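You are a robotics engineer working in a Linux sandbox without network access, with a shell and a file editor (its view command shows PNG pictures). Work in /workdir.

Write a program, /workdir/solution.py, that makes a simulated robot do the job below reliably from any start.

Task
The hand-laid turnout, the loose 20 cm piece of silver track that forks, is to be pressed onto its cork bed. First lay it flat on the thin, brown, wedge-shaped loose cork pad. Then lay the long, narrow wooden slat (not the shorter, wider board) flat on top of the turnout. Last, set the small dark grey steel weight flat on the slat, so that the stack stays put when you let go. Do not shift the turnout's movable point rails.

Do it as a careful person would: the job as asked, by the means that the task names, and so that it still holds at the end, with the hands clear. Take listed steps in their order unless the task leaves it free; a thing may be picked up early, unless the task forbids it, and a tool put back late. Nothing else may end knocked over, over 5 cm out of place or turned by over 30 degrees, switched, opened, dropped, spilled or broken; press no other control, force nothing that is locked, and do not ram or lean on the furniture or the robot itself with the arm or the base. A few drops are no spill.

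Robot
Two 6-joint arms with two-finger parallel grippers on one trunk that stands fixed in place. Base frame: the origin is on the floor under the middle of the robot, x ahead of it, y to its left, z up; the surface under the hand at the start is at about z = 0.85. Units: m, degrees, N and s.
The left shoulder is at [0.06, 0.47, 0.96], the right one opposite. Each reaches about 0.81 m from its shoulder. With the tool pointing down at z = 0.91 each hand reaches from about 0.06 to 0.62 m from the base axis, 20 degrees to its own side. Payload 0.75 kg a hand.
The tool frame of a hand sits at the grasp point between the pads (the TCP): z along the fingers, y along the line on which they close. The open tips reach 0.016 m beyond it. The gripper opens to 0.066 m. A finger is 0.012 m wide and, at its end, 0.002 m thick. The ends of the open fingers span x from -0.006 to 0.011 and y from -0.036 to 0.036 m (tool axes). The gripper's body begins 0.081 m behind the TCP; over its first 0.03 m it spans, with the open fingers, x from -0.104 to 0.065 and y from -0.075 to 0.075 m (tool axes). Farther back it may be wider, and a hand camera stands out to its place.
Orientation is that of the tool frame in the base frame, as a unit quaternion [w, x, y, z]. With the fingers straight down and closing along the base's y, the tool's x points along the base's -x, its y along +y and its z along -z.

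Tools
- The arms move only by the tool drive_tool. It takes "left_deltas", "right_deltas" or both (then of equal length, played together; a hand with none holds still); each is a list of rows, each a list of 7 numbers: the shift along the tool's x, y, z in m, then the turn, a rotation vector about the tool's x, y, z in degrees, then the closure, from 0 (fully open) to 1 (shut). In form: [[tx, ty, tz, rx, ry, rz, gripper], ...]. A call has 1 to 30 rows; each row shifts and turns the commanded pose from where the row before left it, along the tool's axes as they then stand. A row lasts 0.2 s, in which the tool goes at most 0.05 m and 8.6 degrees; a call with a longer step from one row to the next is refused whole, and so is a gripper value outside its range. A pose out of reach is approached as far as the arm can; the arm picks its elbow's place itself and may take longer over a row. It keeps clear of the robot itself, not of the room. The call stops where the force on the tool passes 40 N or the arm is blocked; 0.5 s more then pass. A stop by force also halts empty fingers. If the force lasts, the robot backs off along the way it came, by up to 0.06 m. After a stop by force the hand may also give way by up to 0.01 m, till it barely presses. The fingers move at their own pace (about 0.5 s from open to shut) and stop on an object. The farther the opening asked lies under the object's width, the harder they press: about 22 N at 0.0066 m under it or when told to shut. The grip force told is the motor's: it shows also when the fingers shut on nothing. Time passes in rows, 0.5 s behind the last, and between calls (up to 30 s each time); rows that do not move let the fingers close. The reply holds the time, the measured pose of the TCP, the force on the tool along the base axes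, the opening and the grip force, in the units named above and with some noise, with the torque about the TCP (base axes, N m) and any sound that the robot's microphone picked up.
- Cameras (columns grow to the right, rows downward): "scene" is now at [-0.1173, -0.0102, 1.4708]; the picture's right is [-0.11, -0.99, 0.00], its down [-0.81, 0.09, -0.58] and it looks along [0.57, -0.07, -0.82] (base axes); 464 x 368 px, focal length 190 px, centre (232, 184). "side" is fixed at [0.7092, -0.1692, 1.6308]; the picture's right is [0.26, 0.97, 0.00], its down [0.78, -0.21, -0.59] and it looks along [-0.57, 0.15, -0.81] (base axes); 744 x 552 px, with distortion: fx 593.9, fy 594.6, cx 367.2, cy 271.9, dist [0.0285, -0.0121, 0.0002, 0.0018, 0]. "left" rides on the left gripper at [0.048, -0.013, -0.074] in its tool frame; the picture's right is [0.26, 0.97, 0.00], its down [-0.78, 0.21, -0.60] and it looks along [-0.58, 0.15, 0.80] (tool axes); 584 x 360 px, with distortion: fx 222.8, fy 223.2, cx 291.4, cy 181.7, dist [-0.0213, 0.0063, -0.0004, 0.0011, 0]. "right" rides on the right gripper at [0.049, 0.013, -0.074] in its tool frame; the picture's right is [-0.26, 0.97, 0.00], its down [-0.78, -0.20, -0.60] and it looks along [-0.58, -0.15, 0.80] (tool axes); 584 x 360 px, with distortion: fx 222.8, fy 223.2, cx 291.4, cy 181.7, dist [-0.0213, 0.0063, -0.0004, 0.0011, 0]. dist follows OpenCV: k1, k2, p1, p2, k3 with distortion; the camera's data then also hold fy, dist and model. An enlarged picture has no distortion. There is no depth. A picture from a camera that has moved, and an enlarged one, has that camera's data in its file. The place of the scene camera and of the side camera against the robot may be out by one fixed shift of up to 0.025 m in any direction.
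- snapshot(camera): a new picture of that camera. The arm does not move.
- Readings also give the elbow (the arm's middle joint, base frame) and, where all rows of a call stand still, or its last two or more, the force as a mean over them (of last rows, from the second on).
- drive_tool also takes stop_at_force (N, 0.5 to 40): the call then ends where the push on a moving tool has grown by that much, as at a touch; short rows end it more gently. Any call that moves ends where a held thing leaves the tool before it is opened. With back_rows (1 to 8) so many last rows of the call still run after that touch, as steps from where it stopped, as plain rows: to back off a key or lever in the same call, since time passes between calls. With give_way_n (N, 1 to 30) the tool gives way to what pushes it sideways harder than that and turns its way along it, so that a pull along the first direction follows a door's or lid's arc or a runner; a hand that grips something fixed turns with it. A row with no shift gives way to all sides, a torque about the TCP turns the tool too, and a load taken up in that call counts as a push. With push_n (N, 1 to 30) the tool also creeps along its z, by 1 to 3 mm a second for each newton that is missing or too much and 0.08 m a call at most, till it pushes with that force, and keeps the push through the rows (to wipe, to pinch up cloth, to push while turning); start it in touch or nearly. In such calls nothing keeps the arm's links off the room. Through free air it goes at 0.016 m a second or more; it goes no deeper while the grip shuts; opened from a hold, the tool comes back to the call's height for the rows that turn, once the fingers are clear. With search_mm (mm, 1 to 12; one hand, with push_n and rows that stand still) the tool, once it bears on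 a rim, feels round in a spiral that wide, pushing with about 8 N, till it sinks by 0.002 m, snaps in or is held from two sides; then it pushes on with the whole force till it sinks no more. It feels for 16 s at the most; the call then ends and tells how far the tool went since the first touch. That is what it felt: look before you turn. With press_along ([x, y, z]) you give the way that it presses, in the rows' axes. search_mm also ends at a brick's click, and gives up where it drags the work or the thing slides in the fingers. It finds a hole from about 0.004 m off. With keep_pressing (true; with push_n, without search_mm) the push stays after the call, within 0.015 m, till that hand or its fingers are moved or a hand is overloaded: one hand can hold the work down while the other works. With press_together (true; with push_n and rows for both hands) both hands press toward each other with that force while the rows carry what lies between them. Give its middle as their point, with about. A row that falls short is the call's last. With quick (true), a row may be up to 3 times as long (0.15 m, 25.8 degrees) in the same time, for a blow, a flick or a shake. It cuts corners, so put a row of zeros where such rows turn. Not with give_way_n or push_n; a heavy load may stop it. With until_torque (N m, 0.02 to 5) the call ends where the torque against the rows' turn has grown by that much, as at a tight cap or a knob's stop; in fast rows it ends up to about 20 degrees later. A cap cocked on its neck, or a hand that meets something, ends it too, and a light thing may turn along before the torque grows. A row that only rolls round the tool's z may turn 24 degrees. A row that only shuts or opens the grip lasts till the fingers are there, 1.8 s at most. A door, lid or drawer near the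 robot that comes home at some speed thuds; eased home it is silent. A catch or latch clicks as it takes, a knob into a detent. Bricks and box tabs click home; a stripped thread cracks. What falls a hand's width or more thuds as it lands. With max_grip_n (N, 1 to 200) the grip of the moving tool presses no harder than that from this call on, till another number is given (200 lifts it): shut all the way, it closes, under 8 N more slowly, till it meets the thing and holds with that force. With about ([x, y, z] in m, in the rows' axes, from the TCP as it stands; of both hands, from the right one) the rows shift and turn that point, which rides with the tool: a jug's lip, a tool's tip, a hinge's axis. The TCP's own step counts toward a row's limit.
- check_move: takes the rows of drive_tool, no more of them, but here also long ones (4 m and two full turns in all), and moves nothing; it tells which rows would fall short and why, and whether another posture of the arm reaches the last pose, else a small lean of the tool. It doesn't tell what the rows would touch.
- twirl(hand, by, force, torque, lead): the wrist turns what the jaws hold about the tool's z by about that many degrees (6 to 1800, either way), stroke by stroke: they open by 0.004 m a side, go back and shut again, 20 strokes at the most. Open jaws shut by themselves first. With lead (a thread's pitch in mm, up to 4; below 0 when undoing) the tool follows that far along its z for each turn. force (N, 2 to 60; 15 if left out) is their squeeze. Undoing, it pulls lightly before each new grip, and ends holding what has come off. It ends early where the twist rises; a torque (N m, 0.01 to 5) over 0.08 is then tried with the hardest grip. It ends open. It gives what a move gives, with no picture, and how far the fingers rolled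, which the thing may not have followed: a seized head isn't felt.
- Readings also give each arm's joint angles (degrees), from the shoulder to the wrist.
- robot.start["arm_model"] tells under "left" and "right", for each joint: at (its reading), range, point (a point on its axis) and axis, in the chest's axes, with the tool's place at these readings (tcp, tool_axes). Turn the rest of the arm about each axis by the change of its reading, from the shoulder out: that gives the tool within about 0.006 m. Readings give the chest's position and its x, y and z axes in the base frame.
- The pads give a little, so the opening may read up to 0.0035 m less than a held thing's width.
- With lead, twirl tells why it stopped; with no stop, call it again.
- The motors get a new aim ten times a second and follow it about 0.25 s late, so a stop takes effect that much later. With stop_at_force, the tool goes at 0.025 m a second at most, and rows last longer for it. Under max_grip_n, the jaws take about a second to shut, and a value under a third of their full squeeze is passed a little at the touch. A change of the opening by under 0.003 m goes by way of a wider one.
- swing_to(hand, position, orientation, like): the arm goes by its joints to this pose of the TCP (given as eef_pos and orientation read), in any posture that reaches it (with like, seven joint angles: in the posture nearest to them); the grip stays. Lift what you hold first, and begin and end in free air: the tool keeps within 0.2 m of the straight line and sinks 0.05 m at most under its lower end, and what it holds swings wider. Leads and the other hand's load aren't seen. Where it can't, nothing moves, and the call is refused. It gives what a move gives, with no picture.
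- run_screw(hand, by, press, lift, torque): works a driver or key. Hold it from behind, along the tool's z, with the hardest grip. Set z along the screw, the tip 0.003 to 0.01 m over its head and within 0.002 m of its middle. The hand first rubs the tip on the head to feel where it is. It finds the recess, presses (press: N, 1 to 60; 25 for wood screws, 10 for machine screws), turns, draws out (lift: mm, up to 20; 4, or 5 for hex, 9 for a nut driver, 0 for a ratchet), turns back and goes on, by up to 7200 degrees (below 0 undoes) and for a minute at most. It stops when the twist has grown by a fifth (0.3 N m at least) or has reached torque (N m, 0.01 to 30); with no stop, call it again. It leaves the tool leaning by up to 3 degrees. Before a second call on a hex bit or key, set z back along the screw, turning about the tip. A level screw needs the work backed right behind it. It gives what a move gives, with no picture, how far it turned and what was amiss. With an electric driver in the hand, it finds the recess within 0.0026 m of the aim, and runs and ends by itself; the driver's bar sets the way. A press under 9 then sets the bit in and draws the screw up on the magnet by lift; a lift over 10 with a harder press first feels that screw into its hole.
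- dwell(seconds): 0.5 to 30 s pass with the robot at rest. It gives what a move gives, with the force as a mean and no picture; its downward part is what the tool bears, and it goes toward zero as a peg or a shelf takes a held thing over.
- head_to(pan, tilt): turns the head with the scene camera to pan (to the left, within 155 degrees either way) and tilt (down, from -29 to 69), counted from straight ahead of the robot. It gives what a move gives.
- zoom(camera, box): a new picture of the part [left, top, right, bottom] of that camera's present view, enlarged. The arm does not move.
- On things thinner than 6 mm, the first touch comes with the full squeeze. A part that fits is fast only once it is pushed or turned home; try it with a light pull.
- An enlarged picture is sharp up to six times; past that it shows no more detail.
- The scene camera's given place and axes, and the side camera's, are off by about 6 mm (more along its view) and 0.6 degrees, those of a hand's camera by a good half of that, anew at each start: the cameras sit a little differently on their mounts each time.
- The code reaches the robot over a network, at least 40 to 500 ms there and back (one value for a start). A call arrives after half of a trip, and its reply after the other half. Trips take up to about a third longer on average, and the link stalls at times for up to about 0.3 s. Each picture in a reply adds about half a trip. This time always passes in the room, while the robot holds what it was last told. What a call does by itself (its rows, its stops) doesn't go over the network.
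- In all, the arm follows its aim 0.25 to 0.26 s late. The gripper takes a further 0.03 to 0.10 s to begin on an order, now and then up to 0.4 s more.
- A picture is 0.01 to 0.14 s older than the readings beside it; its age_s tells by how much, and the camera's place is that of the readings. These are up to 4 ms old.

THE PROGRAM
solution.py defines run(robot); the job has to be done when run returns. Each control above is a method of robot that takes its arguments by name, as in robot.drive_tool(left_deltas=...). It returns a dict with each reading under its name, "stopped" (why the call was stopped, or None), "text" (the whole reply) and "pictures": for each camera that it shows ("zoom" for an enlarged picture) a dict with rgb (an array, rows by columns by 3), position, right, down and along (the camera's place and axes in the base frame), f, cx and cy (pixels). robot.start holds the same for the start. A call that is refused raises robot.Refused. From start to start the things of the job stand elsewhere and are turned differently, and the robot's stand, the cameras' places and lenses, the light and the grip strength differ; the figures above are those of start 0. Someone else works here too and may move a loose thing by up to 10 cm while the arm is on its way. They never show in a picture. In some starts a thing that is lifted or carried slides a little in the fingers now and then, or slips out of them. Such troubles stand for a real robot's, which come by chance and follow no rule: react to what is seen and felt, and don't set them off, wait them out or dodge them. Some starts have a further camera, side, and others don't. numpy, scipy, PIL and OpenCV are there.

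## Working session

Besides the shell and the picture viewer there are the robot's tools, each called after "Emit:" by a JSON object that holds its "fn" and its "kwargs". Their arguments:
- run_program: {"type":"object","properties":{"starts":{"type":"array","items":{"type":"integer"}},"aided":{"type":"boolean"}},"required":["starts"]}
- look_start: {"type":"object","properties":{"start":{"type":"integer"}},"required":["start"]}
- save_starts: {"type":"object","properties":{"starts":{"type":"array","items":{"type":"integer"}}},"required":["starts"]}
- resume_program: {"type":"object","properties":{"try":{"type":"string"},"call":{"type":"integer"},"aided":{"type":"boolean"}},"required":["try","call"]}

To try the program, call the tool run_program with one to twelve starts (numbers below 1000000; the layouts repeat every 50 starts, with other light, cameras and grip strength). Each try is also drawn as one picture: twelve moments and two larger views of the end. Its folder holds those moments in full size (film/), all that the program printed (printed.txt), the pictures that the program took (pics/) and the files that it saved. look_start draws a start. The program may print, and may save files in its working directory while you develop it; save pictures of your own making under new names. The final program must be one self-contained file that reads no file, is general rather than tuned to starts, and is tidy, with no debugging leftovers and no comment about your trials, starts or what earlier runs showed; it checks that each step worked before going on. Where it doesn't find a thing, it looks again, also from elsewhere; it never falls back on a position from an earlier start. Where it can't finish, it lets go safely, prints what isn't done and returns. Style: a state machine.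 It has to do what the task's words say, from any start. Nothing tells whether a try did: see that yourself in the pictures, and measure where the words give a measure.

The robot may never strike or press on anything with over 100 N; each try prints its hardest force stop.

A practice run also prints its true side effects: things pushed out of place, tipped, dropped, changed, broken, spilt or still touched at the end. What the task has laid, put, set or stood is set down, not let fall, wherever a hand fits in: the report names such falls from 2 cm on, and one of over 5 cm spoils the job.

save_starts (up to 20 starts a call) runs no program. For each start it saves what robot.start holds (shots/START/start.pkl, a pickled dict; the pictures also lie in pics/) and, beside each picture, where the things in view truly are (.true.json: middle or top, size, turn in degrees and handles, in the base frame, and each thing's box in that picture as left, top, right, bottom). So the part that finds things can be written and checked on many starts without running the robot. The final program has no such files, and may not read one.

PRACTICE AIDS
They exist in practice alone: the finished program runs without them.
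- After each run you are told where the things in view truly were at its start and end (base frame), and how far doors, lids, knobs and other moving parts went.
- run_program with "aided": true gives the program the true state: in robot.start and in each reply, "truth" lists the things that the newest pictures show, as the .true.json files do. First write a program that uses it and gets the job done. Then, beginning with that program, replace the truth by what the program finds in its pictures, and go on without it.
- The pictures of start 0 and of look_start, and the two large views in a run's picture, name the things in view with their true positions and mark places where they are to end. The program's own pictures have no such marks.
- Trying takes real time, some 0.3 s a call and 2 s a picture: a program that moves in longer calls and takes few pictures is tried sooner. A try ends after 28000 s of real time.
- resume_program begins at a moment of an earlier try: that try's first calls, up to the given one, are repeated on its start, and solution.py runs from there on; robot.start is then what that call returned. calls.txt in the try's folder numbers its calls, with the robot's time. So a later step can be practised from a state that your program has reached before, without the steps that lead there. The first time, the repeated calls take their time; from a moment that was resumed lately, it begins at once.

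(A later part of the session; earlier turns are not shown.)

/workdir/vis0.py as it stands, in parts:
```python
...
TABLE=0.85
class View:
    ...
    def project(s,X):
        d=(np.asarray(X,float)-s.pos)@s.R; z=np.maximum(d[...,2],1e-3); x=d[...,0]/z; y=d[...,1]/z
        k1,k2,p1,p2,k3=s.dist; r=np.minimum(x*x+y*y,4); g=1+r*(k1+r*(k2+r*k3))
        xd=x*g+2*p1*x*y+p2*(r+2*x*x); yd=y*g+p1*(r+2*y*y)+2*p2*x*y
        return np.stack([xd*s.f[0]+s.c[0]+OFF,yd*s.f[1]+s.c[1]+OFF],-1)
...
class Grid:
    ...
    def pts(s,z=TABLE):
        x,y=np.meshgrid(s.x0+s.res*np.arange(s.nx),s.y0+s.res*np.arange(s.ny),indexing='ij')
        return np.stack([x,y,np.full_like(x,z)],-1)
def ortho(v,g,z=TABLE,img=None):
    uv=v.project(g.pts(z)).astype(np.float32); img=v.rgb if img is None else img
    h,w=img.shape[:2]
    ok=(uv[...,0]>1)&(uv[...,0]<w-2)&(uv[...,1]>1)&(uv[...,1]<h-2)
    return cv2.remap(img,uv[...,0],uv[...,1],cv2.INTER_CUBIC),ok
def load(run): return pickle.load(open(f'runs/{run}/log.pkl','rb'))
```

View /workdir/v/a.png

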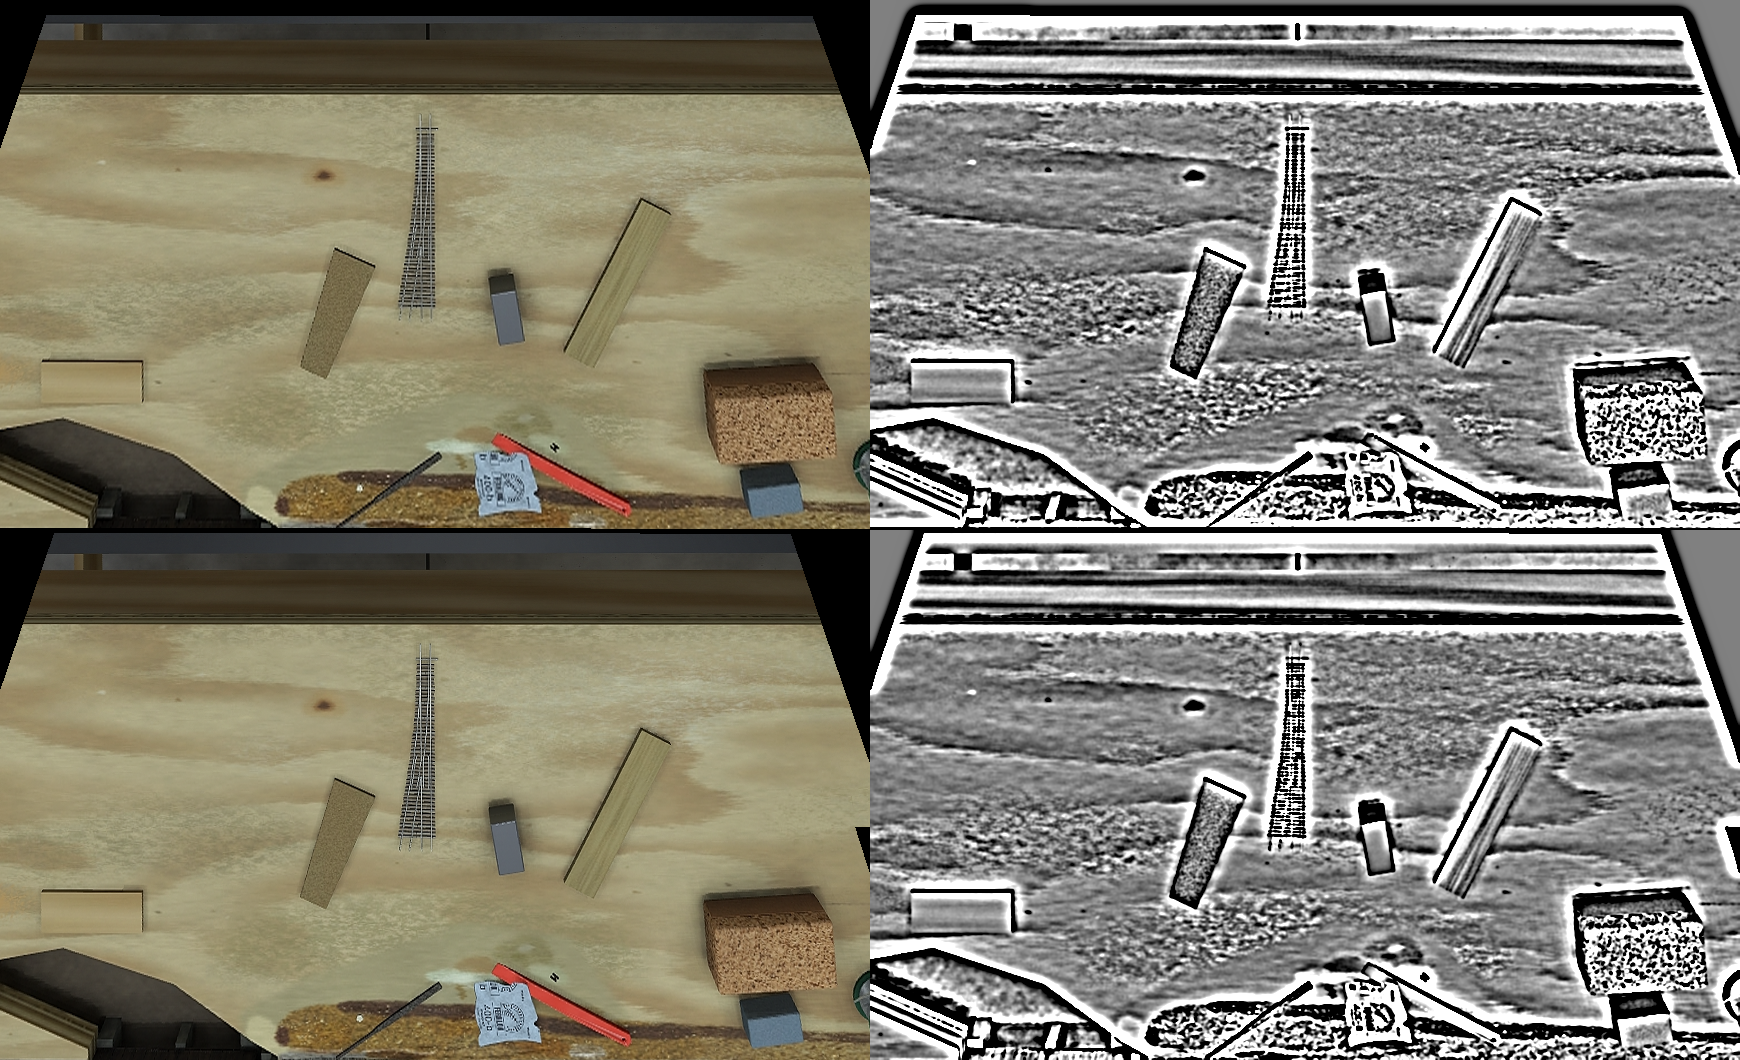

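View /workdir/v/b.png

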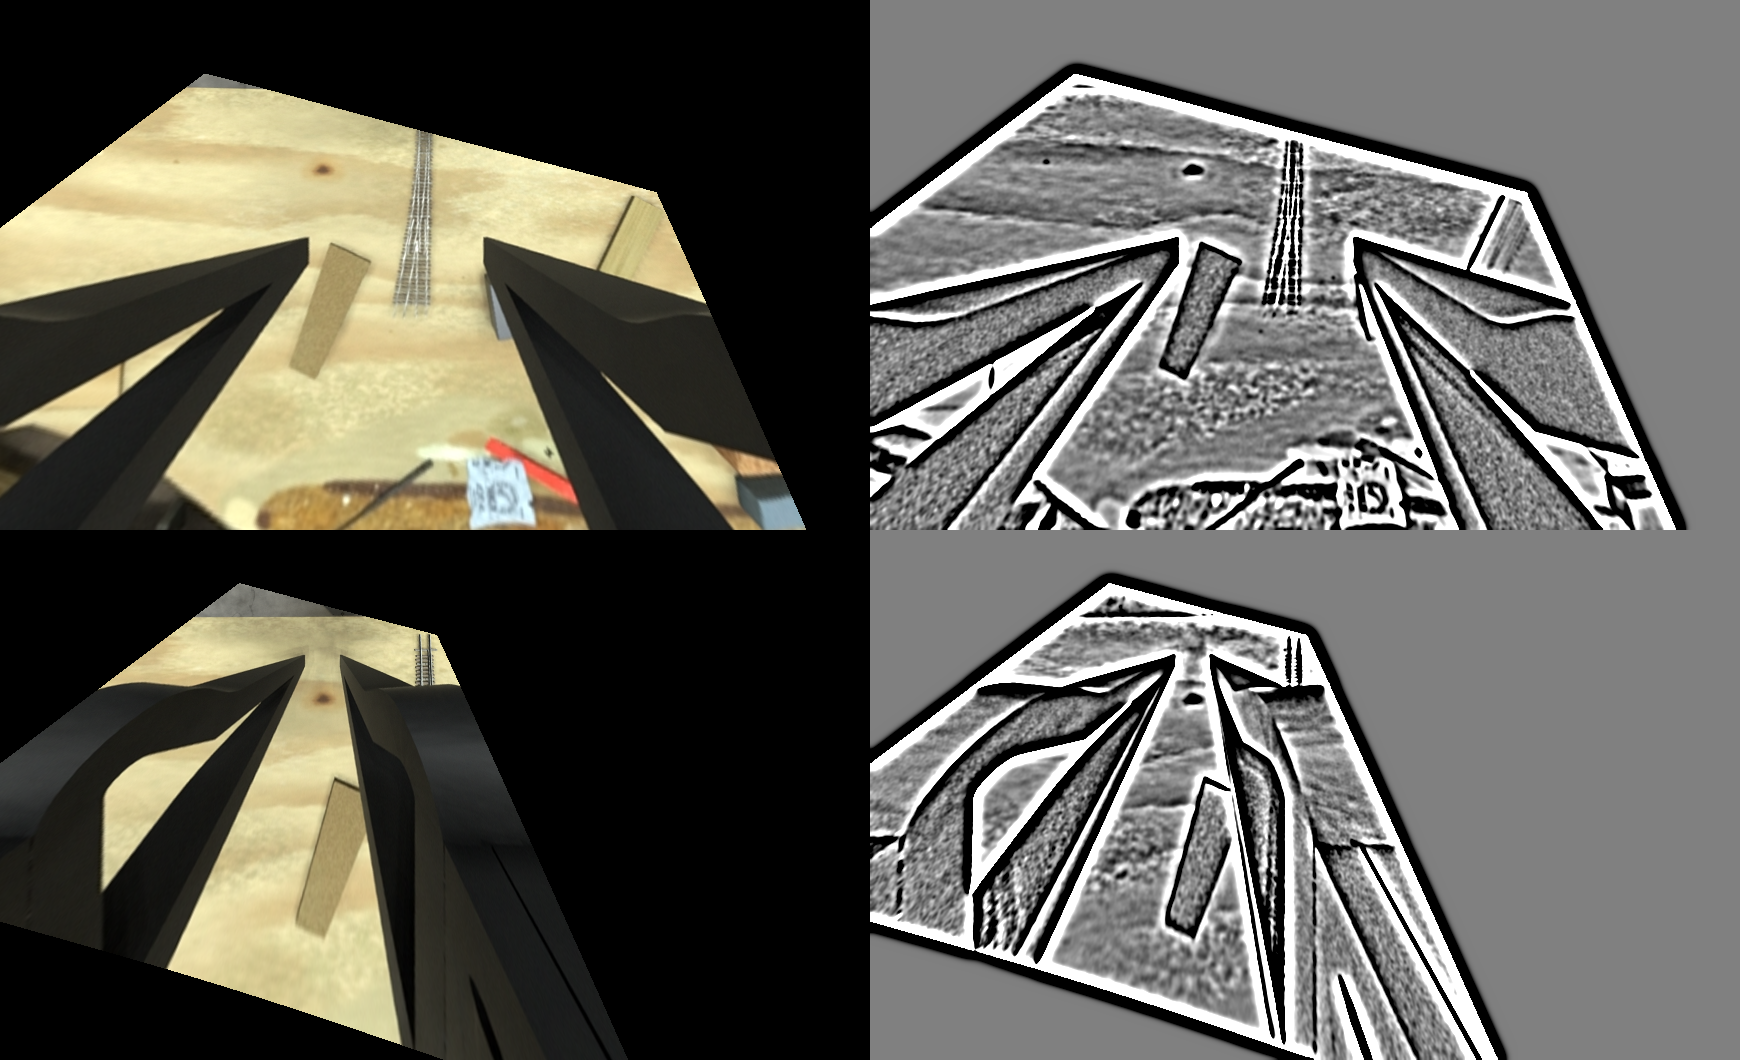

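```bash
cd /workdir; cat >> vis0.py <<'E'
def mosaic(vs,g):
    acc=0;W=0
    for v in vs:
        im,ok=ortho(v,g); w=cv2.distanceTransform(np.pad(ok,0).astype(np.uint8),cv2.DIST_L2,3)[...,None]**2
        acc=acc+im*w; W=W+w
    return (acc/(W+1e-9)).astype(np.float32),W[...,0]>0
def blur(a,s): return cv2.GaussianBlur(a,(0,0),s)
def wood_mask(rgb,ok):
    L=np.log(blur(rgb.astype(np.float32),0.8)+4); lum=L.mean(2); warm=L[...,0]-L[...,2]
    top=np.percentile(lum[ok],85); bright=ok&(lum>top-0.3)
    w0=np.median(warm[bright])
    m=ok&(lum>top-0.7)&(warm>w0-0.22)&(warm<w0+0.3)
    # no strong edges
    gx=cv2.Sobel(lum,cv2.CV_32F,1,0)/8; gy=cv2.Sobel(lum,cv2.CV_32F,0,1)/8
    m&=np.hypot(gx,gy)<0.05
    return cv2.erode(m.astype(np.uint8),np.ones((5,5),np.uint8))>0
def feat(rgb):
    L=np.log(rgb.astype(np.float32)+4); return 0.25*L[...,0]+0.45*L[...,1]+0.3*L[...,2]
def bandpass(a,m,s):
    m=m.astype(np.float32)
    lo=blur(a*m,s)/(blur(m,s)+1e-4); hi=blur(a*m,3*s)/(blur(m,3*s)+1e-4)
    d=(lo-hi)*m
    e=np.sqrt(blur(d*d,6*s)/(blur(m,6*s)+1e-4))
    return d/(e+0.003)
class Map:
    def __init__(s,vs):
        s.g=Grid(0.12,0.70,-0.48,0.50,0.001); s.rgb,ok=mosaic(vs,s.g); s.m=wood_mask(s.rgb,ok); s.a=feat(s.rgb)
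    def register(s,v,coarse=True,verbose=False):
        g=s.g; wm=wood_mask(v.rgb,np.ones(v.rgb.shape[:2],bool)).astype(np.float32); f=feat(v.rgb)
        h=v.pos[2]-TABLE; c=v.pos+v.R[:,2]*h/-v.R[2,2]*0.6; rad=min(0.3,1.7*h)
        i0,i1=np.clip([int((c[0]-rad-g.x0)/g.res),int((c[0]+rad-g.x0)/g.res)],0,g.nx); j0,j1=np.clip([int((c[1]-rad-g.y0)/g.res),int((c[1]+rad-g.y0)/g.res)],0,g.ny)
        for k,sg,its in ((3,1.3,6),(2,1.,6),(1,1.1,6)):
            n0=(i1-i0)//k; n1=(j1-j0)//k
            sub=Grid(g.x0+(i0+(k-1)/2)*g.res,1,g.y0+(j0+(k-1)/2)*g.res,1,g.res*k); sub.nx,sub.ny=n0,n1
            sh=lambda a:cv2.resize(a[i0:i0+n0*k,j0:j0+n1*k].astype(np.float32),(n1,n0),interpolation=cv2.INTER_AREA)
            ma=sh(s.a); mm=sh(s.m)>0.99; P=sub.pts()
            fb=blur(f,max(0.3,0.35*k*g.res*v.f[0]/(1.3*h)))
            def seen():
                uv=v.project(P).astype(np.float32)
                a=cv2.remap(fb,uv[...,0],uv[...,1],cv2.INTER_LINEAR); m=cv2.remap(wm,uv[...,0],uv[...,1],cv2.INTER_LINEAR)>0.99
                d=P-v.pos; r=np.linalg.norm(d,axis=2); foot=r*r/h/v.f[0]*((d@v.R[:,2])/r)
                return a,m&(foot<0.004),foot
            if coarse and k==3:
                best=(-1,)
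                M=bandpass(ma,mm,1.5); R0=v.R.copy(); pad=18
                Mp=np.pad(M,pad)
                for yaw in (-6,-3,0,3,6):
                    v.R=Rot.from_euler('z',yaw,degrees=True).as_matrix()@R0
                    a,m,foot=seen(); A=bandpass(a,m,1.5)
                    sc=cv2.matchTemplate(Mp,A,cv2.TM_CCORR)/(np.sqrt(cv2.matchTemplate(Mp*Mp,m.astype(np.float32),cv2.TM_CCORR)*(A*A).sum())+1e-3)
                    i,j=np.unravel_index(sc.argmax(),sc.shape)
                    if sc[i,j]>best[0]: best=(sc[i,j],v.R,np.array([i-pad,j-pad,0])*sub.res)
                v.R=best[1]; v.pos=v.pos+best[2]
                if verbose: print('coarse',best[0],best[2])
            for it in range(its):
                a,m,foot=seen(); m&=mm
                A=bandpass(a,m,sg); M=bandpass(ma,m,sg)
                use=cv2.erode(m.astype(np.uint8),np.ones((3,3),np.uint8))>0
                B=(A+M)/2; gx=cv2.Sobel(B,cv2.CV_32F,0,1)[use]/8/sub.res; gy=cv2.Sobel(B,cv2.CV_32F,1,0)[use]/8/sub.res
                d=P[use]-v.pos; G=np.stack([gx,gy,-(gx*d[:,0]+gy*d[:,1])/d[:,2]],1)
                J=np.hstack([G,np.cross(d,G)]); r=(A-M)[use]
                w=1/(0.1+blur((A-M)**2*m,4)[use]/(blur(m.astype(np.float32),4)[use]))
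                Hs=(J*w[:,None]).T@J; dx=1.5*np.linalg.solve(Hs,(J*w[:,None]).T@r)
                v.pos=v.pos+dx[:3]; v.R=Rot.from_rotvec(dx[3:]).as_matrix()@v.R
                if np.abs(dx[:3]).max()<5e-5*k and np.abs(dx[3:]).max()<3e-4*k: break
            ncc=np.corrcoef(A[use],M[use])[0,1]
            if verbose: print(k,it,round(ncc,3),use.sum())
        s.dbg=(A,M)
        return ncc,np.sqrt(np.diag(np.linalg.inv(Hs))*12)
E
cat > t2.py <<'E'
from vis0 import *
import sys,time
np.set_printoptions(suppress=True,linewidth=200,precision=2)
log=load(sys.argv[1])
Z=[View(o['pictures']['zoom']) for n,k,o in log if n=='zoom']
mp=Map(Z[:2] if len(sys.argv)<3 else Z[2:])
for n,k,o in log:
    if n=='drive_tool': last=o
    if n=='snapshot' and k['camera']!='scene':
        s=k['camera']; v=View(o['pictures'][s]); p0,R0=v.pos.copy(),v.R.copy()
        t=time.time(); ncc,sd=mp.register(v)
        tcp=np.array(last[s+'_eef_pos']); dR=v.R@R0.T; tt=v.pos+dR@(tcp-p0)
        print(s[0],tcp*1e3,'true-read',(tt-tcp)*1e3,'rot',Rot.from_matrix(dR).as_rotvec(degrees=True),'ncc %.2f'%ncc,'sd',sd[:3]*1e3,np.degrees(sd[3:]),'%.1fs'%(time.time()-t),last[s+'_ft_force'][2])
E
python3 t2.py 004_start1; python3 t2.py 004_start1 6x
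```

```text
r [ 340.9   -7.9 1004. ] true-read [10.95 -0.29  3.31] rot [1.11 2.58 1.03] ncc 0.86 sd [0.06 0.09 0.05] [0.01 0.01 0.01] 0.5s -9.9
r [339.3  -9.1 917. ] true-read [10.27  1.03  1.73] rot [1.11 2.65 0.51] ncc 0.84 sd [0.04 0.07 0.06] [0.01 0.01 0.01] 0.4s 1.5
r [338.8  -9.6 889.5] true-read [10.44  1.39  1.27] rot [1.02 2.59 0.31] ncc 0.80 sd [0.06 0.1  0.08] [0.02 0.02 0.02] 0.5s 1.9
r [282.8 -97.8 892.8] true-read [8.8  0.12 0.48] rot [ 0.9   2.42 -0.15] ncc 0.83 sd [0.06 0.12 0.07] [0.03 0.03 0.02] 0.4s 6.6
r [282.2 -96.9 880. ] true-read [ 8.85 -0.18  0.15] rot [ 0.88  2.36 -0.18] ncc 0.80 sd [0.07 0.13 0.09] [0.03 0.03 0.02] 0.4s 5.6
r [281.5 -97.3 876.3] true-read [ 8.85 -0.18 -0.  ] rot [ 0.91  2.37 -0.17] ncc 0.81 sd [0.08 0.14 0.09] [0.04 0.03 0.03] 0.4s 5.6
r [281.1 -97.6 872.6] true-read [ 8.86  0.13 -0.07] rot [ 0.89  2.36 -0.21] ncc 0.81 sd [0.08 0.14 0.1 ] [0.04 0.04 0.03] 0.4s 6.3
r [281.5 -97.3 868.8] true-read [ 8.82 -0.01 -0.09] rot [ 0.87  2.36 -0.22] ncc 0.81 sd [0.09 0.14 0.11] [0.04 0.04 0.03] 0.3s 5.3
r [281.5 -96.9 864.5] true-read [ 8.91  0.03 -0.2 ] rot [ 0.88  2.35 -0.26] ncc 0.80 sd [0.09 0.15 0.11] [0.05 0.04 0.04] 0.4s 5.1
r [281.6 -96.7 864.3] true-read [ 8.72 -0.02 -0.27] rot [ 0.88  2.32 -0.25] ncc 0.80 sd [0.09 0.15 0.11] [0.05 0.04 0.04] 0.3s 16.6
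r [281.7 -96.5 864.3] true-read [ 8.69 -0.15  0.06] rot [ 0.89  2.32 -0.24] ncc 0.80 sd [0.09 0.15 0.11] [0.05 0.04 0.04] 0.3s 23.1
r [281.7 -96.5 864.2] true-read [ 8.58 -0.19 -0.01] rot [ 0.87  2.3  -0.24] ncc 0.80 sd [0.09 0.15 0.11] [0.05 0.04 0.04] 0.4s 28.1
r [281.8 -96.2 864.2] true-read [ 8.51 -0.26 -0.03] rot [ 0.85  2.28 -0.24] ncc 0.80 sd [0.09 0.16 0.11] [0.05 0.04 0.04] 0.3s 34.6
r [281.5 -96.8 864.3] true-read [ 8.8  -0.27 -0.1 ] rot [ 0.84  2.31 -0.25] ncc 0.80 sd [0.09 0.15 0.11] [0.05 0.04 0.04] 0.2s 14.5
r [281.4 -97.3 864.2] true-read [ 8.99 -0.15 -0.17] rot [ 0.85  2.33 -0.25] ncc 0.81 sd [0.09 0.15 0.11] [0.05 0.04 0.04] 0.3s 4.8
r [280.  -98.6 864.2] true-read [ 9.05 -0.2  -0.18] rot [ 0.86  2.35 -0.27] ncc 0.81 sd [0.09 0.15 0.11] [0.05 0.04 0.04] 0.3s 0.3
r [ 278.9 -100.2  864.9] true-read [ 8.64 -0.3  -0.03] rot [ 0.87  2.36 -0.27] ncc 0.80 sd [0.09 0.15 0.11] [0.05 0.04 0.04] 0.2s -3.1
r [ 278.6 -100.3  867.1] true-read [ 8.82 -0.09  0.05] rot [ 0.87  2.38 -0.26] ncc 0.80 sd [0.09 0.15 0.11] [0.04 0.04 0.04] 0.2s -5.1
r [ 278.5 -100.9  868.5] true-read [ 8.85 -0.1  -0.12] rot [ 0.9   2.4  -0.27] ncc 0.80 sd [0.09 0.15 0.11] [0.04 0.04 0.03] 0.2s -6.7
r [ 277.6 -102.1  870.4] true-read [ 8.58 -0.1  -0.02] rot [ 0.88  2.4  -0.25] ncc 0.81 sd [0.09 0.15 0.11] [0.04 0.04 0.03] 0.3s -9.5
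r [454.1 -89.5 954. ] true-read [11.62 -0.69  1.31] rot [1.62 2.55 0.6 ] ncc 0.88 sd [0.09 0.08 0.06] [0.02 0.02 0.01] 0.7s -6.1
r [454.  -90.5 898.8] true-read [11.26  0.37  0.27] rot [1.48 2.53 0.3 ] ncc 0.85 sd [0.08 0.11 0.07] [0.03 0.02 0.02] 0.3s 5.0
l [ 420.8  188.8 1003.1] true-read [ 4.26 10.42  2.46] rot [-1.09  1.22 -1.36] ncc 0.84 sd [0.1  0.09 0.05] [0.02 0.02 0.01] 0.5s -7.7
l [424.1 186.6 947.7] true-read [ 3.81 10.7   0.96] rot [-1.12  1.12 -1.13] ncc 0.83 sd [0.08 0.11 0.06] [0.02 0.02 0.01] 0.6s 7.1
l [424.1 185.5 912.4] true-read [ 3.67 10.67  0.25] rot [-1.19  1.06 -1.  ] ncc 0.82 sd [0.07 0.12 0.07] [0.03 0.02 0.02] 0.5s 6.0
l [ 441.9   76.6 1003.1] true-read [2.6  5.75 0.9 ] rot [-1.13  0.77 -1.84] ncc 0.88 sd [0.11 0.08 0.05] [0.01 0.03 0.01] 0.7s -11.6
l [442.   77.2 922.1] true-read [ 2.59  5.86 -0.69] rot [-1.33  0.85 -1.43] ncc 0.86 sd [0.08 0.1  0.07] [0.02 0.03 0.01] 0.5s 2.9
l [441.7  77.6 892.9] true-read [ 2.88  5.93 -0.9 ] rot [-1.36  0.84 -1.23] ncc 0.80 sd [0.09 0.13 0.08] [0.03 0.03 0.02] 0.4s 1.7
r [ 340.9   -7.9 1004. ] true-read [10.91 -0.14  3.31] rot [1.08 2.57 1.02] ncc 0.88 sd [0.06 0.08 0.05] [0.01 0.01 0.01] 0.7s -9.9
r [339.3  -9.1 917. ] true-read [10.22  1.14  1.79] rot [1.12 2.66 0.53] ncc 0.85 sd [0.04 0.07 0.06] [0.01 0.01 0.01] 0.5s 1.5
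r [338.8  -9.6 889.5] true-read [10.41  1.47  1.27] rot [1.01 2.58 0.31] ncc 0.81 sd [0.05 0.1  0.07] [0.02 0.02 0.02] 0.4s 1.9
r [282.8 -97.8 892.8] true-read [8.75 0.17 0.43] rot [ 0.87  2.41 -0.15] ncc 0.85 sd [0.06 0.11 0.07] [0.03 0.02 0.02] 0.4s 6.6
r [282.2 -96.9 880. ] true-read [ 8.83 -0.15  0.12] rot [ 0.85  2.37 -0.19] ncc 0.83 sd [0.07 0.12 0.08] [0.03 0.03 0.02] 0.3s 5.6
r [281.5 -97.3 876.3] true-read [ 8.84 -0.18 -0.03] rot [ 0.88  2.37 -0.18] ncc 0.83 sd [0.07 0.13 0.09] [0.03 0.03 0.03] 0.3s 5.6
r [281.1 -97.6 872.6] true-read [ 8.84  0.14 -0.1 ] rot [ 0.87  2.35 -0.22] ncc 0.83 sd [0.07 0.13 0.09] [0.04 0.03 0.03] 0.3s 6.3
r [281.5 -97.3 868.8] true-read [ 8.79 -0.   -0.12] rot [ 0.86  2.35 -0.23] ncc 0.83 sd [0.08 0.14 0.1 ] [0.04 0.04 0.03] 0.3s 5.3
r [281.5 -96.9 864.5] true-read [ 8.87  0.03 -0.25] rot [ 0.86  2.34 -0.26] ncc 0.83 sd [0.08 0.15 0.1 ] [0.04 0.04 0.04] 0.3s 5.1
r [281.6 -96.7 864.3] true-read [ 8.68 -0.   -0.28] rot [ 0.87  2.31 -0.24] ncc 0.82 sd [0.08 0.15 0.1 ] [0.04 0.04 0.04] 0.3s 16.6
r [281.7 -96.5 864.3] true-read [ 8.65 -0.14  0.02] rot [ 0.87  2.31 -0.23] ncc 0.82 sd [0.08 0.15 0.1 ] [0.04 0.04 0.04] 0.3s 23.1
r [281.7 -96.5 864.2] true-read [ 8.55 -0.16 -0.03] rot [ 0.84  2.29 -0.24] ncc 0.83 sd [0.08 0.15 0.1 ] [0.04 0.04 0.04] 0.3s 28.1
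r [281.8 -96.2 864.2] true-read [ 8.48 -0.23 -0.05] rot [ 0.82  2.29 -0.24] ncc 0.82 sd [0.08 0.15 0.1 ] [0.05 0.04 0.04] 0.3s 34.6
r [281.5 -96.8 864.3] true-read [ 8.77 -0.25 -0.12] rot [ 0.81  2.31 -0.24] ncc 0.83 sd [0.08 0.15 0.1 ] [0.04 0.04 0.04] 0.4s 14.5
r [281.4 -97.3 864.2] true-read [ 8.96 -0.13 -0.19] rot [ 0.82  2.32 -0.25] ncc 0.83 sd [0.08 0.15 0.1 ] [0.04 0.04 0.04] 0.4s 4.8
r [280.  -98.6 864.2] true-read [ 9.01 -0.19 -0.21] rot [ 0.84  2.34 -0.26] ncc 0.83 sd [0.08 0.15 0.1 ] [0.04 0.04 0.03] 0.3s 0.3
r [ 278.9 -100.2  864.9] true-read [ 8.61 -0.28 -0.05] rot [ 0.86  2.36 -0.26] ncc 0.83 sd [0.08 0.15 0.1 ] [0.04 0.04 0.03] 0.3s -3.1
r [ 278.6 -100.3  867.1] true-read [ 8.79 -0.08  0.02] rot [ 0.86  2.37 -0.26] ncc 0.83 sd [0.08 0.14 0.1 ] [0.04 0.04 0.03] 0.4s -5.1
r [ 278.5 -100.9  868.5] true-read [ 8.81 -0.09 -0.14] rot [ 0.89  2.38 -0.26] ncc 0.83 sd [0.08 0.14 0.1 ] [0.04 0.03 0.03] 0.4s -6.7
r [ 277.6 -102.1  870.4] true-read [ 8.53 -0.11 -0.02] rot [ 0.89  2.39 -0.23] ncc 0.83 sd [0.08 0.14 0.1 ] [0.04 0.03 0.03] 0.4s -9.5
r [454.1 -89.5 954. ] true-read [11.59 -0.66  1.35] rot [1.63 2.55 0.6 ] ncc 0.89 sd [0.09 0.08 0.05] [0.02 0.02 0.01] 0.8s -6.1
r [454.  -90.5 898.8] true-read [11.25  0.38  0.3 ] rot [1.49 2.53 0.3 ] ncc 0.87 sd [0.08 0.1  0.06] [0.03 0.02 0.02] 0.5s 5.0
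l [ 420.8  188.8 1003.1] true-read [ 4.25 10.55  2.46] rot [-1.11  1.21 -1.37] ncc 0.84 sd [0.1  0.09 0.05] [0.02 0.02 0.01] 0.7s -7.7
l [424.1 186.6 947.7] true-read [ 3.83 10.79  1.  ] rot [-1.13  1.12 -1.13] ncc 0.84 sd [0.07 0.1  0.06] [0.02 0.02 0.01] 0.5s 7.1
l [424.1 185.5 912.4] true-read [ 3.67 10.71  0.33] rot [-1.18  1.07 -0.99] ncc 0.83 sd [0.06 0.11 0.06] [0.03 0.02 0.02] 0.5s 6.0
l [ 441.9   76.6 1003.1] true-read [2.5  5.75 0.85] rot [-1.12  0.74 -1.84] ncc 0.90 sd [0.1  0.07 0.05] [0.01 0.02 0.01] 0.6s -11.6
l [442.   77.2 922.1] true-read [ 2.55  5.85 -0.72] rot [-1.34  0.83 -1.44] ncc 0.88 sd [0.08 0.09 0.06] [0.02 0.02 0.01] 0.6s 2.9
l [441.7  77.6 892.9] true-read [ 2.84  5.93 -0.95] rot [-1.36  0.8  -1.22] ncc 0.83 sd [0.08 0.12 0.07] [0.03 0.03 0.02] 0.4s 1.7
```

```bash
cd /workdir; cat > kin0.py <<'E'
import numpy as np
from scipy.spatial.transform import Rotation as Rot
def quat_R(q): return Rot.from_quat([q[1],q[2],q[3],q[0]]).as_matrix()
class Kin:
    def __init__(s,start,side):
        m=start['arm_model'][side]; k=[0,1,3,4,5,6]; o=np.array(start['chest position'])
        s.at=np.array(m['at'])[k]; s.pt=np.array(m['point'])[k]+o; s.ax=np.array(m['axis'])[k]; s.ax/=np.linalg.norm(s.ax,axis=1)[:,None]
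        s.tcp=np.array(m['tcp'])+o; s.R=Rot.from_matrix(np.array(m['tool_axes']).T).as_matrix()
    def fk(s,q):
        R=np.eye(3); t=np.zeros(3); P=[];A=[]
        for a,p,d in zip(s.ax,s.pt,q-s.at):
            P.append(R@p+t); A.append(R@a); r=Rot.from_rotvec(a*d,degrees=True).as_matrix(); t=t+R@(p-r@p); R=R@r
        p=R@s.tcp+t; P=np.array(P);A=np.array(A)
        return p,R@s.R,np.vstack([np.cross(A,p-P).T,A.T])
    def ik(s,p,R,q):
        q=np.array(q,float)
        for i in range(30):
            pp,RR,J=s.fk(q); e=np.r_[p-pp,Rot.from_matrix(R@RR.T).as_rotvec()]
            q=q+np.degrees(np.linalg.solve(J.T@J+1e-7*np.eye(6),J.T@e))
        return q
E
cat > t3.py <<'E'
from vis0 import *
from kin0 import *
import sys
np.set_printoptions(suppress=True,linewidth=200,precision=2)
log=load(sys.argv[1]); st=log[0][2]
K={s:Kin(st,s) for s in ('left','right')}
C={s:[np.array(st[s+'_eef_pos']),quat_R(st[s+'_orientation'])] for s in K}
prev={s:K[s].at for s in K}
for n,k,o in log:
    if n!='drive_tool': continue
    for s in K:
        if s+'_deltas' not in k: continue
        p,R=C[s]
        for r in k[s+'_deltas']: p=p+R@r[:3]; R=R@Rot.from_rotvec(r[3:6],degrees=True).as_matrix()
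        C[s]=[p,R]; q=np.array(o[s+'_joint angles'])[[0,1,3,4,5,6]]
        qc=K[s].ik(p,R,q); fk=K[s].fk(q)[0]
        print(s[0],'q',q,'dq',qc-prev[s],'q-qc',q-qc,'e',(o[s+'_eef_pos']-p)*1e3,(o['stopped'] or '')[:150]); prev[s]=qc
E
python3 t3.py 004_start1;  python3 t3.py 004_start0; python3 -c "
import pickle,numpy as np,cv2
for side in ('left','right'):
    acc=[]
    for i in range(30):
        s=pickle.load(open(f'shots/{i}/start.pkl','rb')); acc.append(s['pictures'][side]['rgb'].max(2)<60)
    cv2.imwrite(f'v/{side}_f.png',cv2.resize((np.mean(acc,0)*255).astype(np.uint8),None,fx=2,fy=2))
cv2.imwrite('v/a.png',np.vstack([cv2.imread('v/left_f.png'),cv2.imread('v/right_f.png')]))
"
```

```text
l q [ -1.3 -33.9 103.7   0.5 110.9  -0.9] dq [-40.06 -39.79  12.62   0.06  26.59 -40.03] q-qc [-1.3   0.38  0.56  0.5  -0.29 -0.86] e [ 1.2  2.  -4.1] 
r q [ -2.2 -33.3 102.7   0.9 111.2  -1.9] dq [-60.59 -52.36  42.29   0.06   9.49 -60.56] q-qc [-2.19  0.98 -0.43  0.9   0.02 -1.84] e [ 3.7 -3.4 -1. ] 
r q [ 58.6  42.1  36.1   0.4 101.3  58.6] dq [ 58.77  75.61 -64.77   0.04 -10.86  58.78] q-qc [-0.16  0.77 -2.26  0.36  0.98 -0.12] e [1.9 2.1 4. ] 
r q [58.7 42.2 52.8  0.4 86.6 58.7] dq [ -0.    -1.23  15.65   0.   -14.41  -0.01] q-qc [-0.06  2.11 -1.21  0.36  0.69 -0.01] e [  0.3   0.9 -13. ] 
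r q [58.7 42.1 58.1  0.3 80.4 58.7] dq [-0.    1.13  4.69  0.   -5.82 -0.  ] q-qc [-0.06  0.88 -0.6   0.26  0.31 -0.  ] e [-0.2  0.4 -5.5] 
r q [58.7 42.1 54.1  0.3 85.7 58.7] dq [ 0.   -1.13 -4.69 -0.    5.82  0.  ] q-qc [-0.06  2.01  0.09  0.26 -0.21 -0.01] e [ -0.9  -0.4 -18.8] 
r q [59.1 19.9 91.7  0.  69.6 59.1] dq [  0.62 -22.01  38.81   0.   -16.79   0.6 ] q-qc [-0.27  1.82 -1.12 -0.05  0.48 -0.21] e [ 2.9  1.7 -8.6] 
r q [59.1 20.3 95.1  0.  63.8 59.1] dq [-0.    2.67  3.13  0.   -5.79 -0.  ] q-qc [-0.27 -0.44 -0.85 -0.05  0.48 -0.21] e [3.8 2.2 7.8] 
r q [59.2 21.4 96.   0.  61.7 59.2] dq [-0.    1.14  0.96  0.   -2.1  -0.  ] q-qc [-0.17 -0.48 -0.91 -0.05  0.48 -0.11] e [3.2 3.1 8. ] 
r q [59.3 21.6 96.4  0.  61.1 59.2] dq [-0.    0.37  0.27  0.   -0.64 -0.  ] q-qc [-0.07 -0.65 -0.78 -0.05  0.52 -0.1 ] e [2.5 2.7 8.3] 
r q [59.3 21.9 96.8  0.  60.5 59.2] dq [-0.    0.37  0.26  0.   -0.64 -0.  ] q-qc [-0.07 -0.72 -0.65 -0.05  0.56 -0.1 ] e [2.1 2.4 8.6] 
r q [59.3 22.3 96.9  0.  59.9 59.2] dq [-0.    0.38  0.25  0.   -0.63 -0.  ] q-qc [-0.07 -0.7  -0.8  -0.05  0.59 -0.1 ] e [2.5 2.7 8.8] 
r q [59.3 22.7 97.2  0.  59.2 59.2] dq [-0.    0.39  0.24  0.   -0.63 -0.  ] q-qc [-0.07 -0.69 -0.74 -0.05  0.52 -0.1 ] e [2.5 3.1 8.5] 
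r q [59.3 22.7 97.3  0.  59.  59.3] dq [-0.    0.39  0.23  0.   -0.63 -0.  ] q-qc [-0.07 -1.08 -0.88 -0.05  0.95 -0.  ] e [ 2.6  3.3 12.3] 
r q [59.3 22.6 97.5  0.  58.7 59.5] dq [-0.    0.4   0.22  0.   -0.62 -0.  ] q-qc [-0.07 -1.58 -0.9  -0.05  1.27  0.2 ] e [ 2.7  3.5 16.3] 
r q [59.3 22.5 97.6  0.  58.4 59.6] dq [-0.    0.41  0.21  0.   -0.62 -0.  ] q-qc [-0.07 -2.09 -1.02 -0.05  1.6   0.3 ] e [ 2.7  3.5 20.2] 
r q [59.3 22.4 97.7  0.  58.2 59.7] dq [-0.    0.41  0.2   0.   -0.62 -0.  ] q-qc [-0.07 -2.6  -1.12 -0.05  2.01  0.4 ] e [ 2.8  3.8 24.2] 
r q [59.3 22.4 97.8  0.  58.3 59.7] dq [ 0.   -1.02 -0.53 -0.    1.55  0.  ] q-qc [-0.07 -1.58 -0.49 -0.05  0.56  0.4 ] e [ 2.5  3.2 14.3] 
r q [59.3 22.4 97.8 -0.1 58.5 59.5] dq [ 0.   -0.5  -0.29 -0.    0.78  0.  ] q-qc [-0.07 -1.09 -0.2  -0.15 -0.02  0.2 ] e [2.4 2.7 9.2] 
r q [59.4 22.5 97.6  0.  59.2 59.5] dq [ 0.   -0.48 -0.3  -0.    0.79  0.  ] q-qc [ 0.03 -0.5  -0.1  -0.05 -0.11  0.2 ] e [1.  1.4 4.2] 
r q [59.4 22.5 97.5  0.  60.1 59.5] dq [ 0.   -0.47 -0.32 -0.    0.79  0.  ] q-qc [ 0.03 -0.03  0.12 -0.05 -0.    0.2 ] e [-0.1 -0.2 -0.1] 
r q [59.4 22.5 97.   0.  60.9 59.5] dq [ 0.   -0.46 -0.34 -0.    0.8   0.  ] q-qc [ 0.03  0.44 -0.05 -0.05 -0.    0.19] e [-0.4 -0.3 -2.9] 
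r q [59.4 22.5 96.7  0.  61.7 59.5] dq [ 0.   -0.45 -0.35 -0.    0.8   0.  ] q-qc [ 0.03  0.89  0.01 -0.05 -0.    0.19] e [-0.5 -0.9 -6.5] 
r q [59.4 22.4 96.3  0.  62.7 59.5] dq [ 0.   -0.44 -0.37 -0.    0.81  0.  ] q-qc [ 0.03  1.23 -0.03 -0.05  0.19  0.19] e [-1.4 -2.1 -9.6] 
r q [59.5 17.6 89.8  0.  74.1 59.4] dq [ 0.   -4.89 -6.83 -0.   11.72  0.01] q-qc [ 0.13  1.32  0.3  -0.05 -0.13  0.08] e [ -1.6  -0.5 -11.3] 
r q [43.9 42.6 44.9  0.3 92.2 67.5] dq [-15.72  25.62 -42.56   0.    16.94   8.3 ] q-qc [ 0.25  0.7  -2.03  0.25  1.02 -0.11] e [0.1 4.5 4. ] 
r q [43.9 43.1 54.5  0.3 82.1 67.5] dq [-0.    1.03  8.66  0.   -9.69 -0.01] q-qc [ 0.25  0.17 -1.09  0.25  0.61 -0.1 ] e [-0.   3.5  3.8] 
r q [ 43.6  44.9  31.2   0.2 103.5  67.4] dq [  0.     1.33 -22.63  -0.    21.29   0.02] q-qc [-0.05  0.64 -1.76  0.15  0.72 -0.22] e [1.  1.7 2.4] 
r q [ -1.4 -33.8 103.5   1.2 110.6  -1.1] dq [-43.67 -78.54  70.17  -0.04   8.4  -67.68] q-qc [-1.39  0.48  0.37  1.2  -0.58 -1.04] e [ 3.  -0.1 -3.5] 
l q [37.9 19.8 74.   0.1 86.1 11. ] dq [ 38.11  54.79 -29.72   0.01 -25.06  11.11] q-qc [-0.22 -0.71  0.58  0.09 -0.03 -0.07] e [-1.2  2.8  3.1] 
l q [37.9 21.9 81.3  0.1 76.1 11. ] dq [  0.     1.96   8.57  -0.   -10.53  -0.  ] q-qc [-0.22 -0.57 -0.69  0.09  0.51 -0.07] e [2.1 0.6 7.7] 
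l q [37.9 24.  85.   0.1 70.4 11. ] dq [ 0.    2.05  3.71  0.   -5.76 -0.  ] q-qc [-0.22 -0.51 -0.7   0.09  0.57 -0.07] e [ 2.1 -0.5  7.4] 
l q [38.  22.2 73.9  0.1 86.  11. ] dq [ -0.    -4.   -12.29  -0.    16.29   0.  ] q-qc [-0.12  1.69  0.48  0.09 -0.13 -0.07] e [ -0.3   0.7 -16. ] 
l q [ 45.8  46.1  28.8   0.  104.8  54.7] dq [  7.77  25.25 -43.24   0.03  17.98  43.78] q-qc [-0.08  0.35 -1.37 -0.04  0.7  -0.15] e [ 0.9 -0.4  3.1] 
l q [45.8 45.2 46.3  0.  90.5 54.8] dq [  0.    -2.98  17.08  -0.   -14.1   -0.01] q-qc [-0.08  2.42 -0.95 -0.04  0.5  -0.04] e [  1.    0.2 -17.9] 
l q [45.8 45.  52.1  0.  84.1 54.8] dq [ 0.    0.57  5.65  0.   -6.22 -0.  ] q-qc [-0.08  1.65 -0.81 -0.04  0.32 -0.03] e [  0.7   0.6 -12.1] 
l q [ 45.9  46.6  28.2   0.  104.9  54.7] dq [ -0.     2.41 -22.73   0.    20.33   0.01] q-qc [ 0.02  0.85 -1.97 -0.04  0.8  -0.15] e [ 1.6 -1.4  2. ] 
l q [ -0.7 -34.  103.6   0.8 110.9  -0.6] dq [-51.68 -50.46  34.38  -0.01  15.38 -51.61] q-qc [-0.72  0.26  0.52  0.8  -0.32 -0.57] e [ 1.  -1.1 -3. ] 
r q [ -1.3 -33.6 102.8   0.6 110.9  -1.2] dq [-49.34 -37.38  32.79  -0.03   4.05 -49.32] q-qc [-1.31  0.66 -0.28  0.6  -0.33 -1.16] e [ 3.8 -1.9 -0.8] 
r q [60.9 21.9 70.9  0.  87.3 60.8] dq [ 60.8   56.81 -32.89   0.04 -23.95  60.79] q-qc [ 0.09 -0.65  0.71 -0.04  0.02  0.05] e [-1.6 -2.7  1.8] 
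r q [60.8 24.1 80.1 -0.1 75.5 60.9] dq [  0.     2.24   9.98   0.   -12.23  -0.01] q-qc [-0.01 -0.7  -0.07 -0.14  0.45  0.16] e [-0.3 -0.4  6.8] 
r q [60.8 26.3 83.3 -0.1 70.  60.9] dq [ 0.    2.12  3.53  0.   -5.65 -0.  ] q-qc [-0.01 -0.62 -0.4  -0.14  0.6   0.16] e [0.5 0.6 7.4] 
r q [60.9 26.4 81.1 -0.1 74.9 60.9] dq [-0.   -2.12 -3.53 -0.    5.65  0.  ] q-qc [ 0.09  1.6   0.93 -0.14 -0.15  0.16] e [ -2.6  -4.3 -17.6] 
r q [ 62.    7.9 109.1  -0.1  64.2  61.9] dq [  1.34 -18.44  29.51   0.   -11.07   1.33] q-qc [-0.15  1.54 -0.58 -0.15  0.22 -0.18] e [ 2.2  0.5 -6.9] 
r q [ 62.    8.9 112.6  -0.2  57.9  62. ] dq [ 0.    3.25  3.16  0.   -6.41 -0.01] q-qc [-0.15 -0.71 -0.24 -0.25  0.33 -0.07] e [2.4 0.7 6. ] 
r q [ 62.   10.1 113.7  -0.2  55.5  62. ] dq [ 0.    1.38  0.98  0.   -2.36 -0.  ] q-qc [-0.15 -0.89 -0.13 -0.25  0.29 -0.07] e [1.6 0.1 6.4] 
r q [ 62.   10.7 113.8  -0.2  54.9  62. ] dq [ 0.    0.44  0.28  0.   -0.72 -0.  ] q-qc [-0.15 -0.73 -0.31 -0.25  0.42 -0.07] e [2.1 0.9 6. ] 
r q [ 62.   11.1 114.1  -0.2  54.1  62. ] dq [ 0.    0.45  0.27  0.   -0.72 -0.  ] q-qc [-0.15 -0.78 -0.28 -0.25  0.34 -0.07] e [2.1 0.9 6.1] 
r q [ 62.   11.6 114.3  -0.2  53.4  62. ] dq [ 0.    0.46  0.26  0.   -0.72 -0.  ] q-qc [-0.15 -0.74 -0.34 -0.25  0.36 -0.07] e [2.2 1.6 6.2] 
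r q [ 62.   11.9 114.5  -0.2  52.8  62. ] dq [ 0.    0.47  0.25  0.   -0.72 -0.  ] q-qc [-0.15 -0.91 -0.39 -0.25  0.48 -0.07] e [2.1 1.2 7. ] 
r q [ 62.   11.9 114.6  -0.2  52.6  62.1] dq [ 0.    0.48  0.24  0.   -0.72 -0.  ] q-qc [-0.15 -1.38 -0.53 -0.25  1.    0.04] e [ 2.3  1.6 11. ] 
r q [ 62.   11.9 114.6  -0.1  52.4  62.1] dq [ 0.    0.48  0.23  0.   -0.72 -0.  ] q-qc [-0.15 -1.87 -0.77 -0.15  1.51  0.04] e [ 2.3  2.  15.2] 
r q [ 62.   11.7 114.8  -0.1  52.   62.2] dq [ 0.    0.49  0.22  0.   -0.71 -0.  ] q-qc [-0.15 -2.56 -0.79 -0.15  1.82  0.14] e [ 2.4  2.2 19.2] 
r q [ 62.   11.7 114.9  -0.1  52.1  62.4] dq [ 0.    0.5   0.21  0.   -0.71 -0.  ] q-qc [-0.15 -3.06 -0.9  -0.15  2.63  0.34] e [ 2.1  1.8 23.3] stopped in row 2 (right hand): the force on the tool passed its limit at 52 N (the readings are from after the stop); the commanded pose is now the me
r q [ 62.   11.6 114.8   0.1  53.5  62.2] dq [-0.   -1.23 -0.55 -0.    1.78  0.  ] q-qc [-0.15 -1.92 -0.45  0.05  2.25  0.14] e [-0.2 -1.5 14. ] 
r q [ 62.   11.1 114.6   0.1  54.3  62.2] dq [-0.  -0.6 -0.3 -0.   0.9  0. ] q-qc [-0.15 -1.83 -0.35  0.05  2.16  0.13] e [-0.3 -2.  12.9] 
r q [ 62.   10.4 114.3   0.1  55.2  62.2] dq [-0.   -0.59 -0.31 -0.    0.9   0.  ] q-qc [-0.15 -1.94 -0.34  0.05  2.16  0.13] e [-0.4 -2.2 13.8] 
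r q [ 62.   10.  113.8   0.1  56.2  62.2] dq [-0.   -0.57 -0.33 -0.    0.9   0.  ] q-qc [-0.15 -1.77 -0.51  0.05  2.26  0.13] e [-0.3 -1.8 13.8] 
r q [ 62.1   9.5 113.5   0.1  57.   62.2] dq [-0.   -0.56 -0.34 -0.    0.9   0.  ] q-qc [-0.05 -1.71 -0.47  0.05  2.16  0.13] e [-0.2 -1.8 12.8] 
r q [ 62.1   9.1 113.    0.1  57.9  62.2] dq [-0.   -0.55 -0.36 -0.    0.91  0.  ] q-qc [-0.05 -1.56 -0.61  0.05  2.15  0.13] e [-0.1 -1.4 12.5] 
r q [ 62.1   8.7 112.5   0.1  58.8  62.2] dq [-0.   -0.53 -0.38 -0.    0.91  0.  ] q-qc [-0.05 -1.43 -0.73  0.05  2.14  0.13] e [ 0.1 -0.9 12.6] 
r q [ 62.2   2.7 105.6   0.1  71.6  62.2] dq [-0.   -6.01 -6.85 -0.01 12.86  0.01] q-qc [ 0.05 -1.42 -0.78  0.06  2.08  0.12] e [-1.6 -2.4 12.9] 
r q [ 30.7   8.8  95.4   1.3  74.5 -34.4] dq [-30.78   7.02  -9.47  -0.07   2.47 -95.76] q-qc [-0.67 -2.34 -1.51  1.33  2.51 -0.72] e [-1.1 -1.1 24. ] 
r q [ 30.7  12.1 101.2   1.3  65.  -34.4] dq [-0.    4.    5.58 -0.   -9.58  0.01] q-qc [-0.67 -3.04 -1.29  1.33  2.6  -0.73] e [ 1.   0.6 27.8] 
r q [ 30.6   8.9  88.8   1.4  82.8 -34.5] dq [  0.    -6.21 -12.36   0.    18.57  -0.01] q-qc [-0.77 -0.03 -1.33  1.43  1.82 -0.82] e [-0.6 -0.8  7.5] 
r q [ -5.1 -33.5 100.7   2.4 113.1  -4.2] dq [-31.36 -43.19  12.94   0.03  30.25  33.64] q-qc [-5.11  0.76 -2.38  2.4   1.87 -4.16] e [-0.3 -6.4  9.6] 
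l q [ 45.1  30.1  58.6   0.7  91.5 107. ] dq [ 45.62  64.43 -45.24   0.04 -19.25 107.62] q-qc [-0.54 -0.07  0.76  0.66 -0.47 -0.59] e [ 1.2  2.3 -2.5] 
l q [ 45.3  30.8  67.6   0.7  81.3 107.1] dq [  0.     0.87  10.04  -0.   -10.91  -0.01] q-qc [-0.34 -0.24 -0.28  0.66  0.24 -0.49] e [0.9 0.1 3.7] 
l q [ 45.3  32.6  71.6   0.7  75.5 107.1] dq [ 0.    1.57  4.15  0.   -5.72 -0.  ] q-qc [-0.34 -0.   -0.43  0.66  0.15 -0.48] e [ 1.7 -0.8  2.1] 
l q [ 45.4  32.4  58.6   0.7  91.3 107.3] dq [ -0.    -2.44 -14.19  -0.    16.62   0.01] q-qc [-0.24  2.23  0.76  0.66 -0.67 -0.29] e [  0.5  -0.8 -23.5] 
l q [ 67.3  17.6  80.5   0.3  83.5 111.3] dq [ 21.89 -14.38  22.61  -0.    -8.24   3.89] q-qc [-0.24  1.81  0.05  0.26 -0.23 -0.18] e [  1.7  -0.9 -14. ] 
l q [ 67.3  18.1  88.1   0.3  73.2 111.3] dq [  0.     2.35   8.21   0.   -10.56  -0.01] q-qc [-0.24 -0.03 -0.57  0.26  0.03 -0.18] e [ 2.  -2.3  3.3] 
l q [ 67.5  20.3  91.8   0.3  67.2 111.3] dq [ 0.    2.25  3.61  0.   -5.87 -0.  ] q-qc [-0.04 -0.09 -0.48  0.26 -0.11 -0.17] e [ 0.9 -2.9  2.7] 
l q [ 67.5  17.8  81.1   0.3  83.1 111.4] dq [ -0.    -4.6  -11.82  -0.    16.42   0.01] q-qc [-0.04  2.01  0.65  0.26 -0.63 -0.08] e [ -0.2  -0.6 -18.3] 
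```

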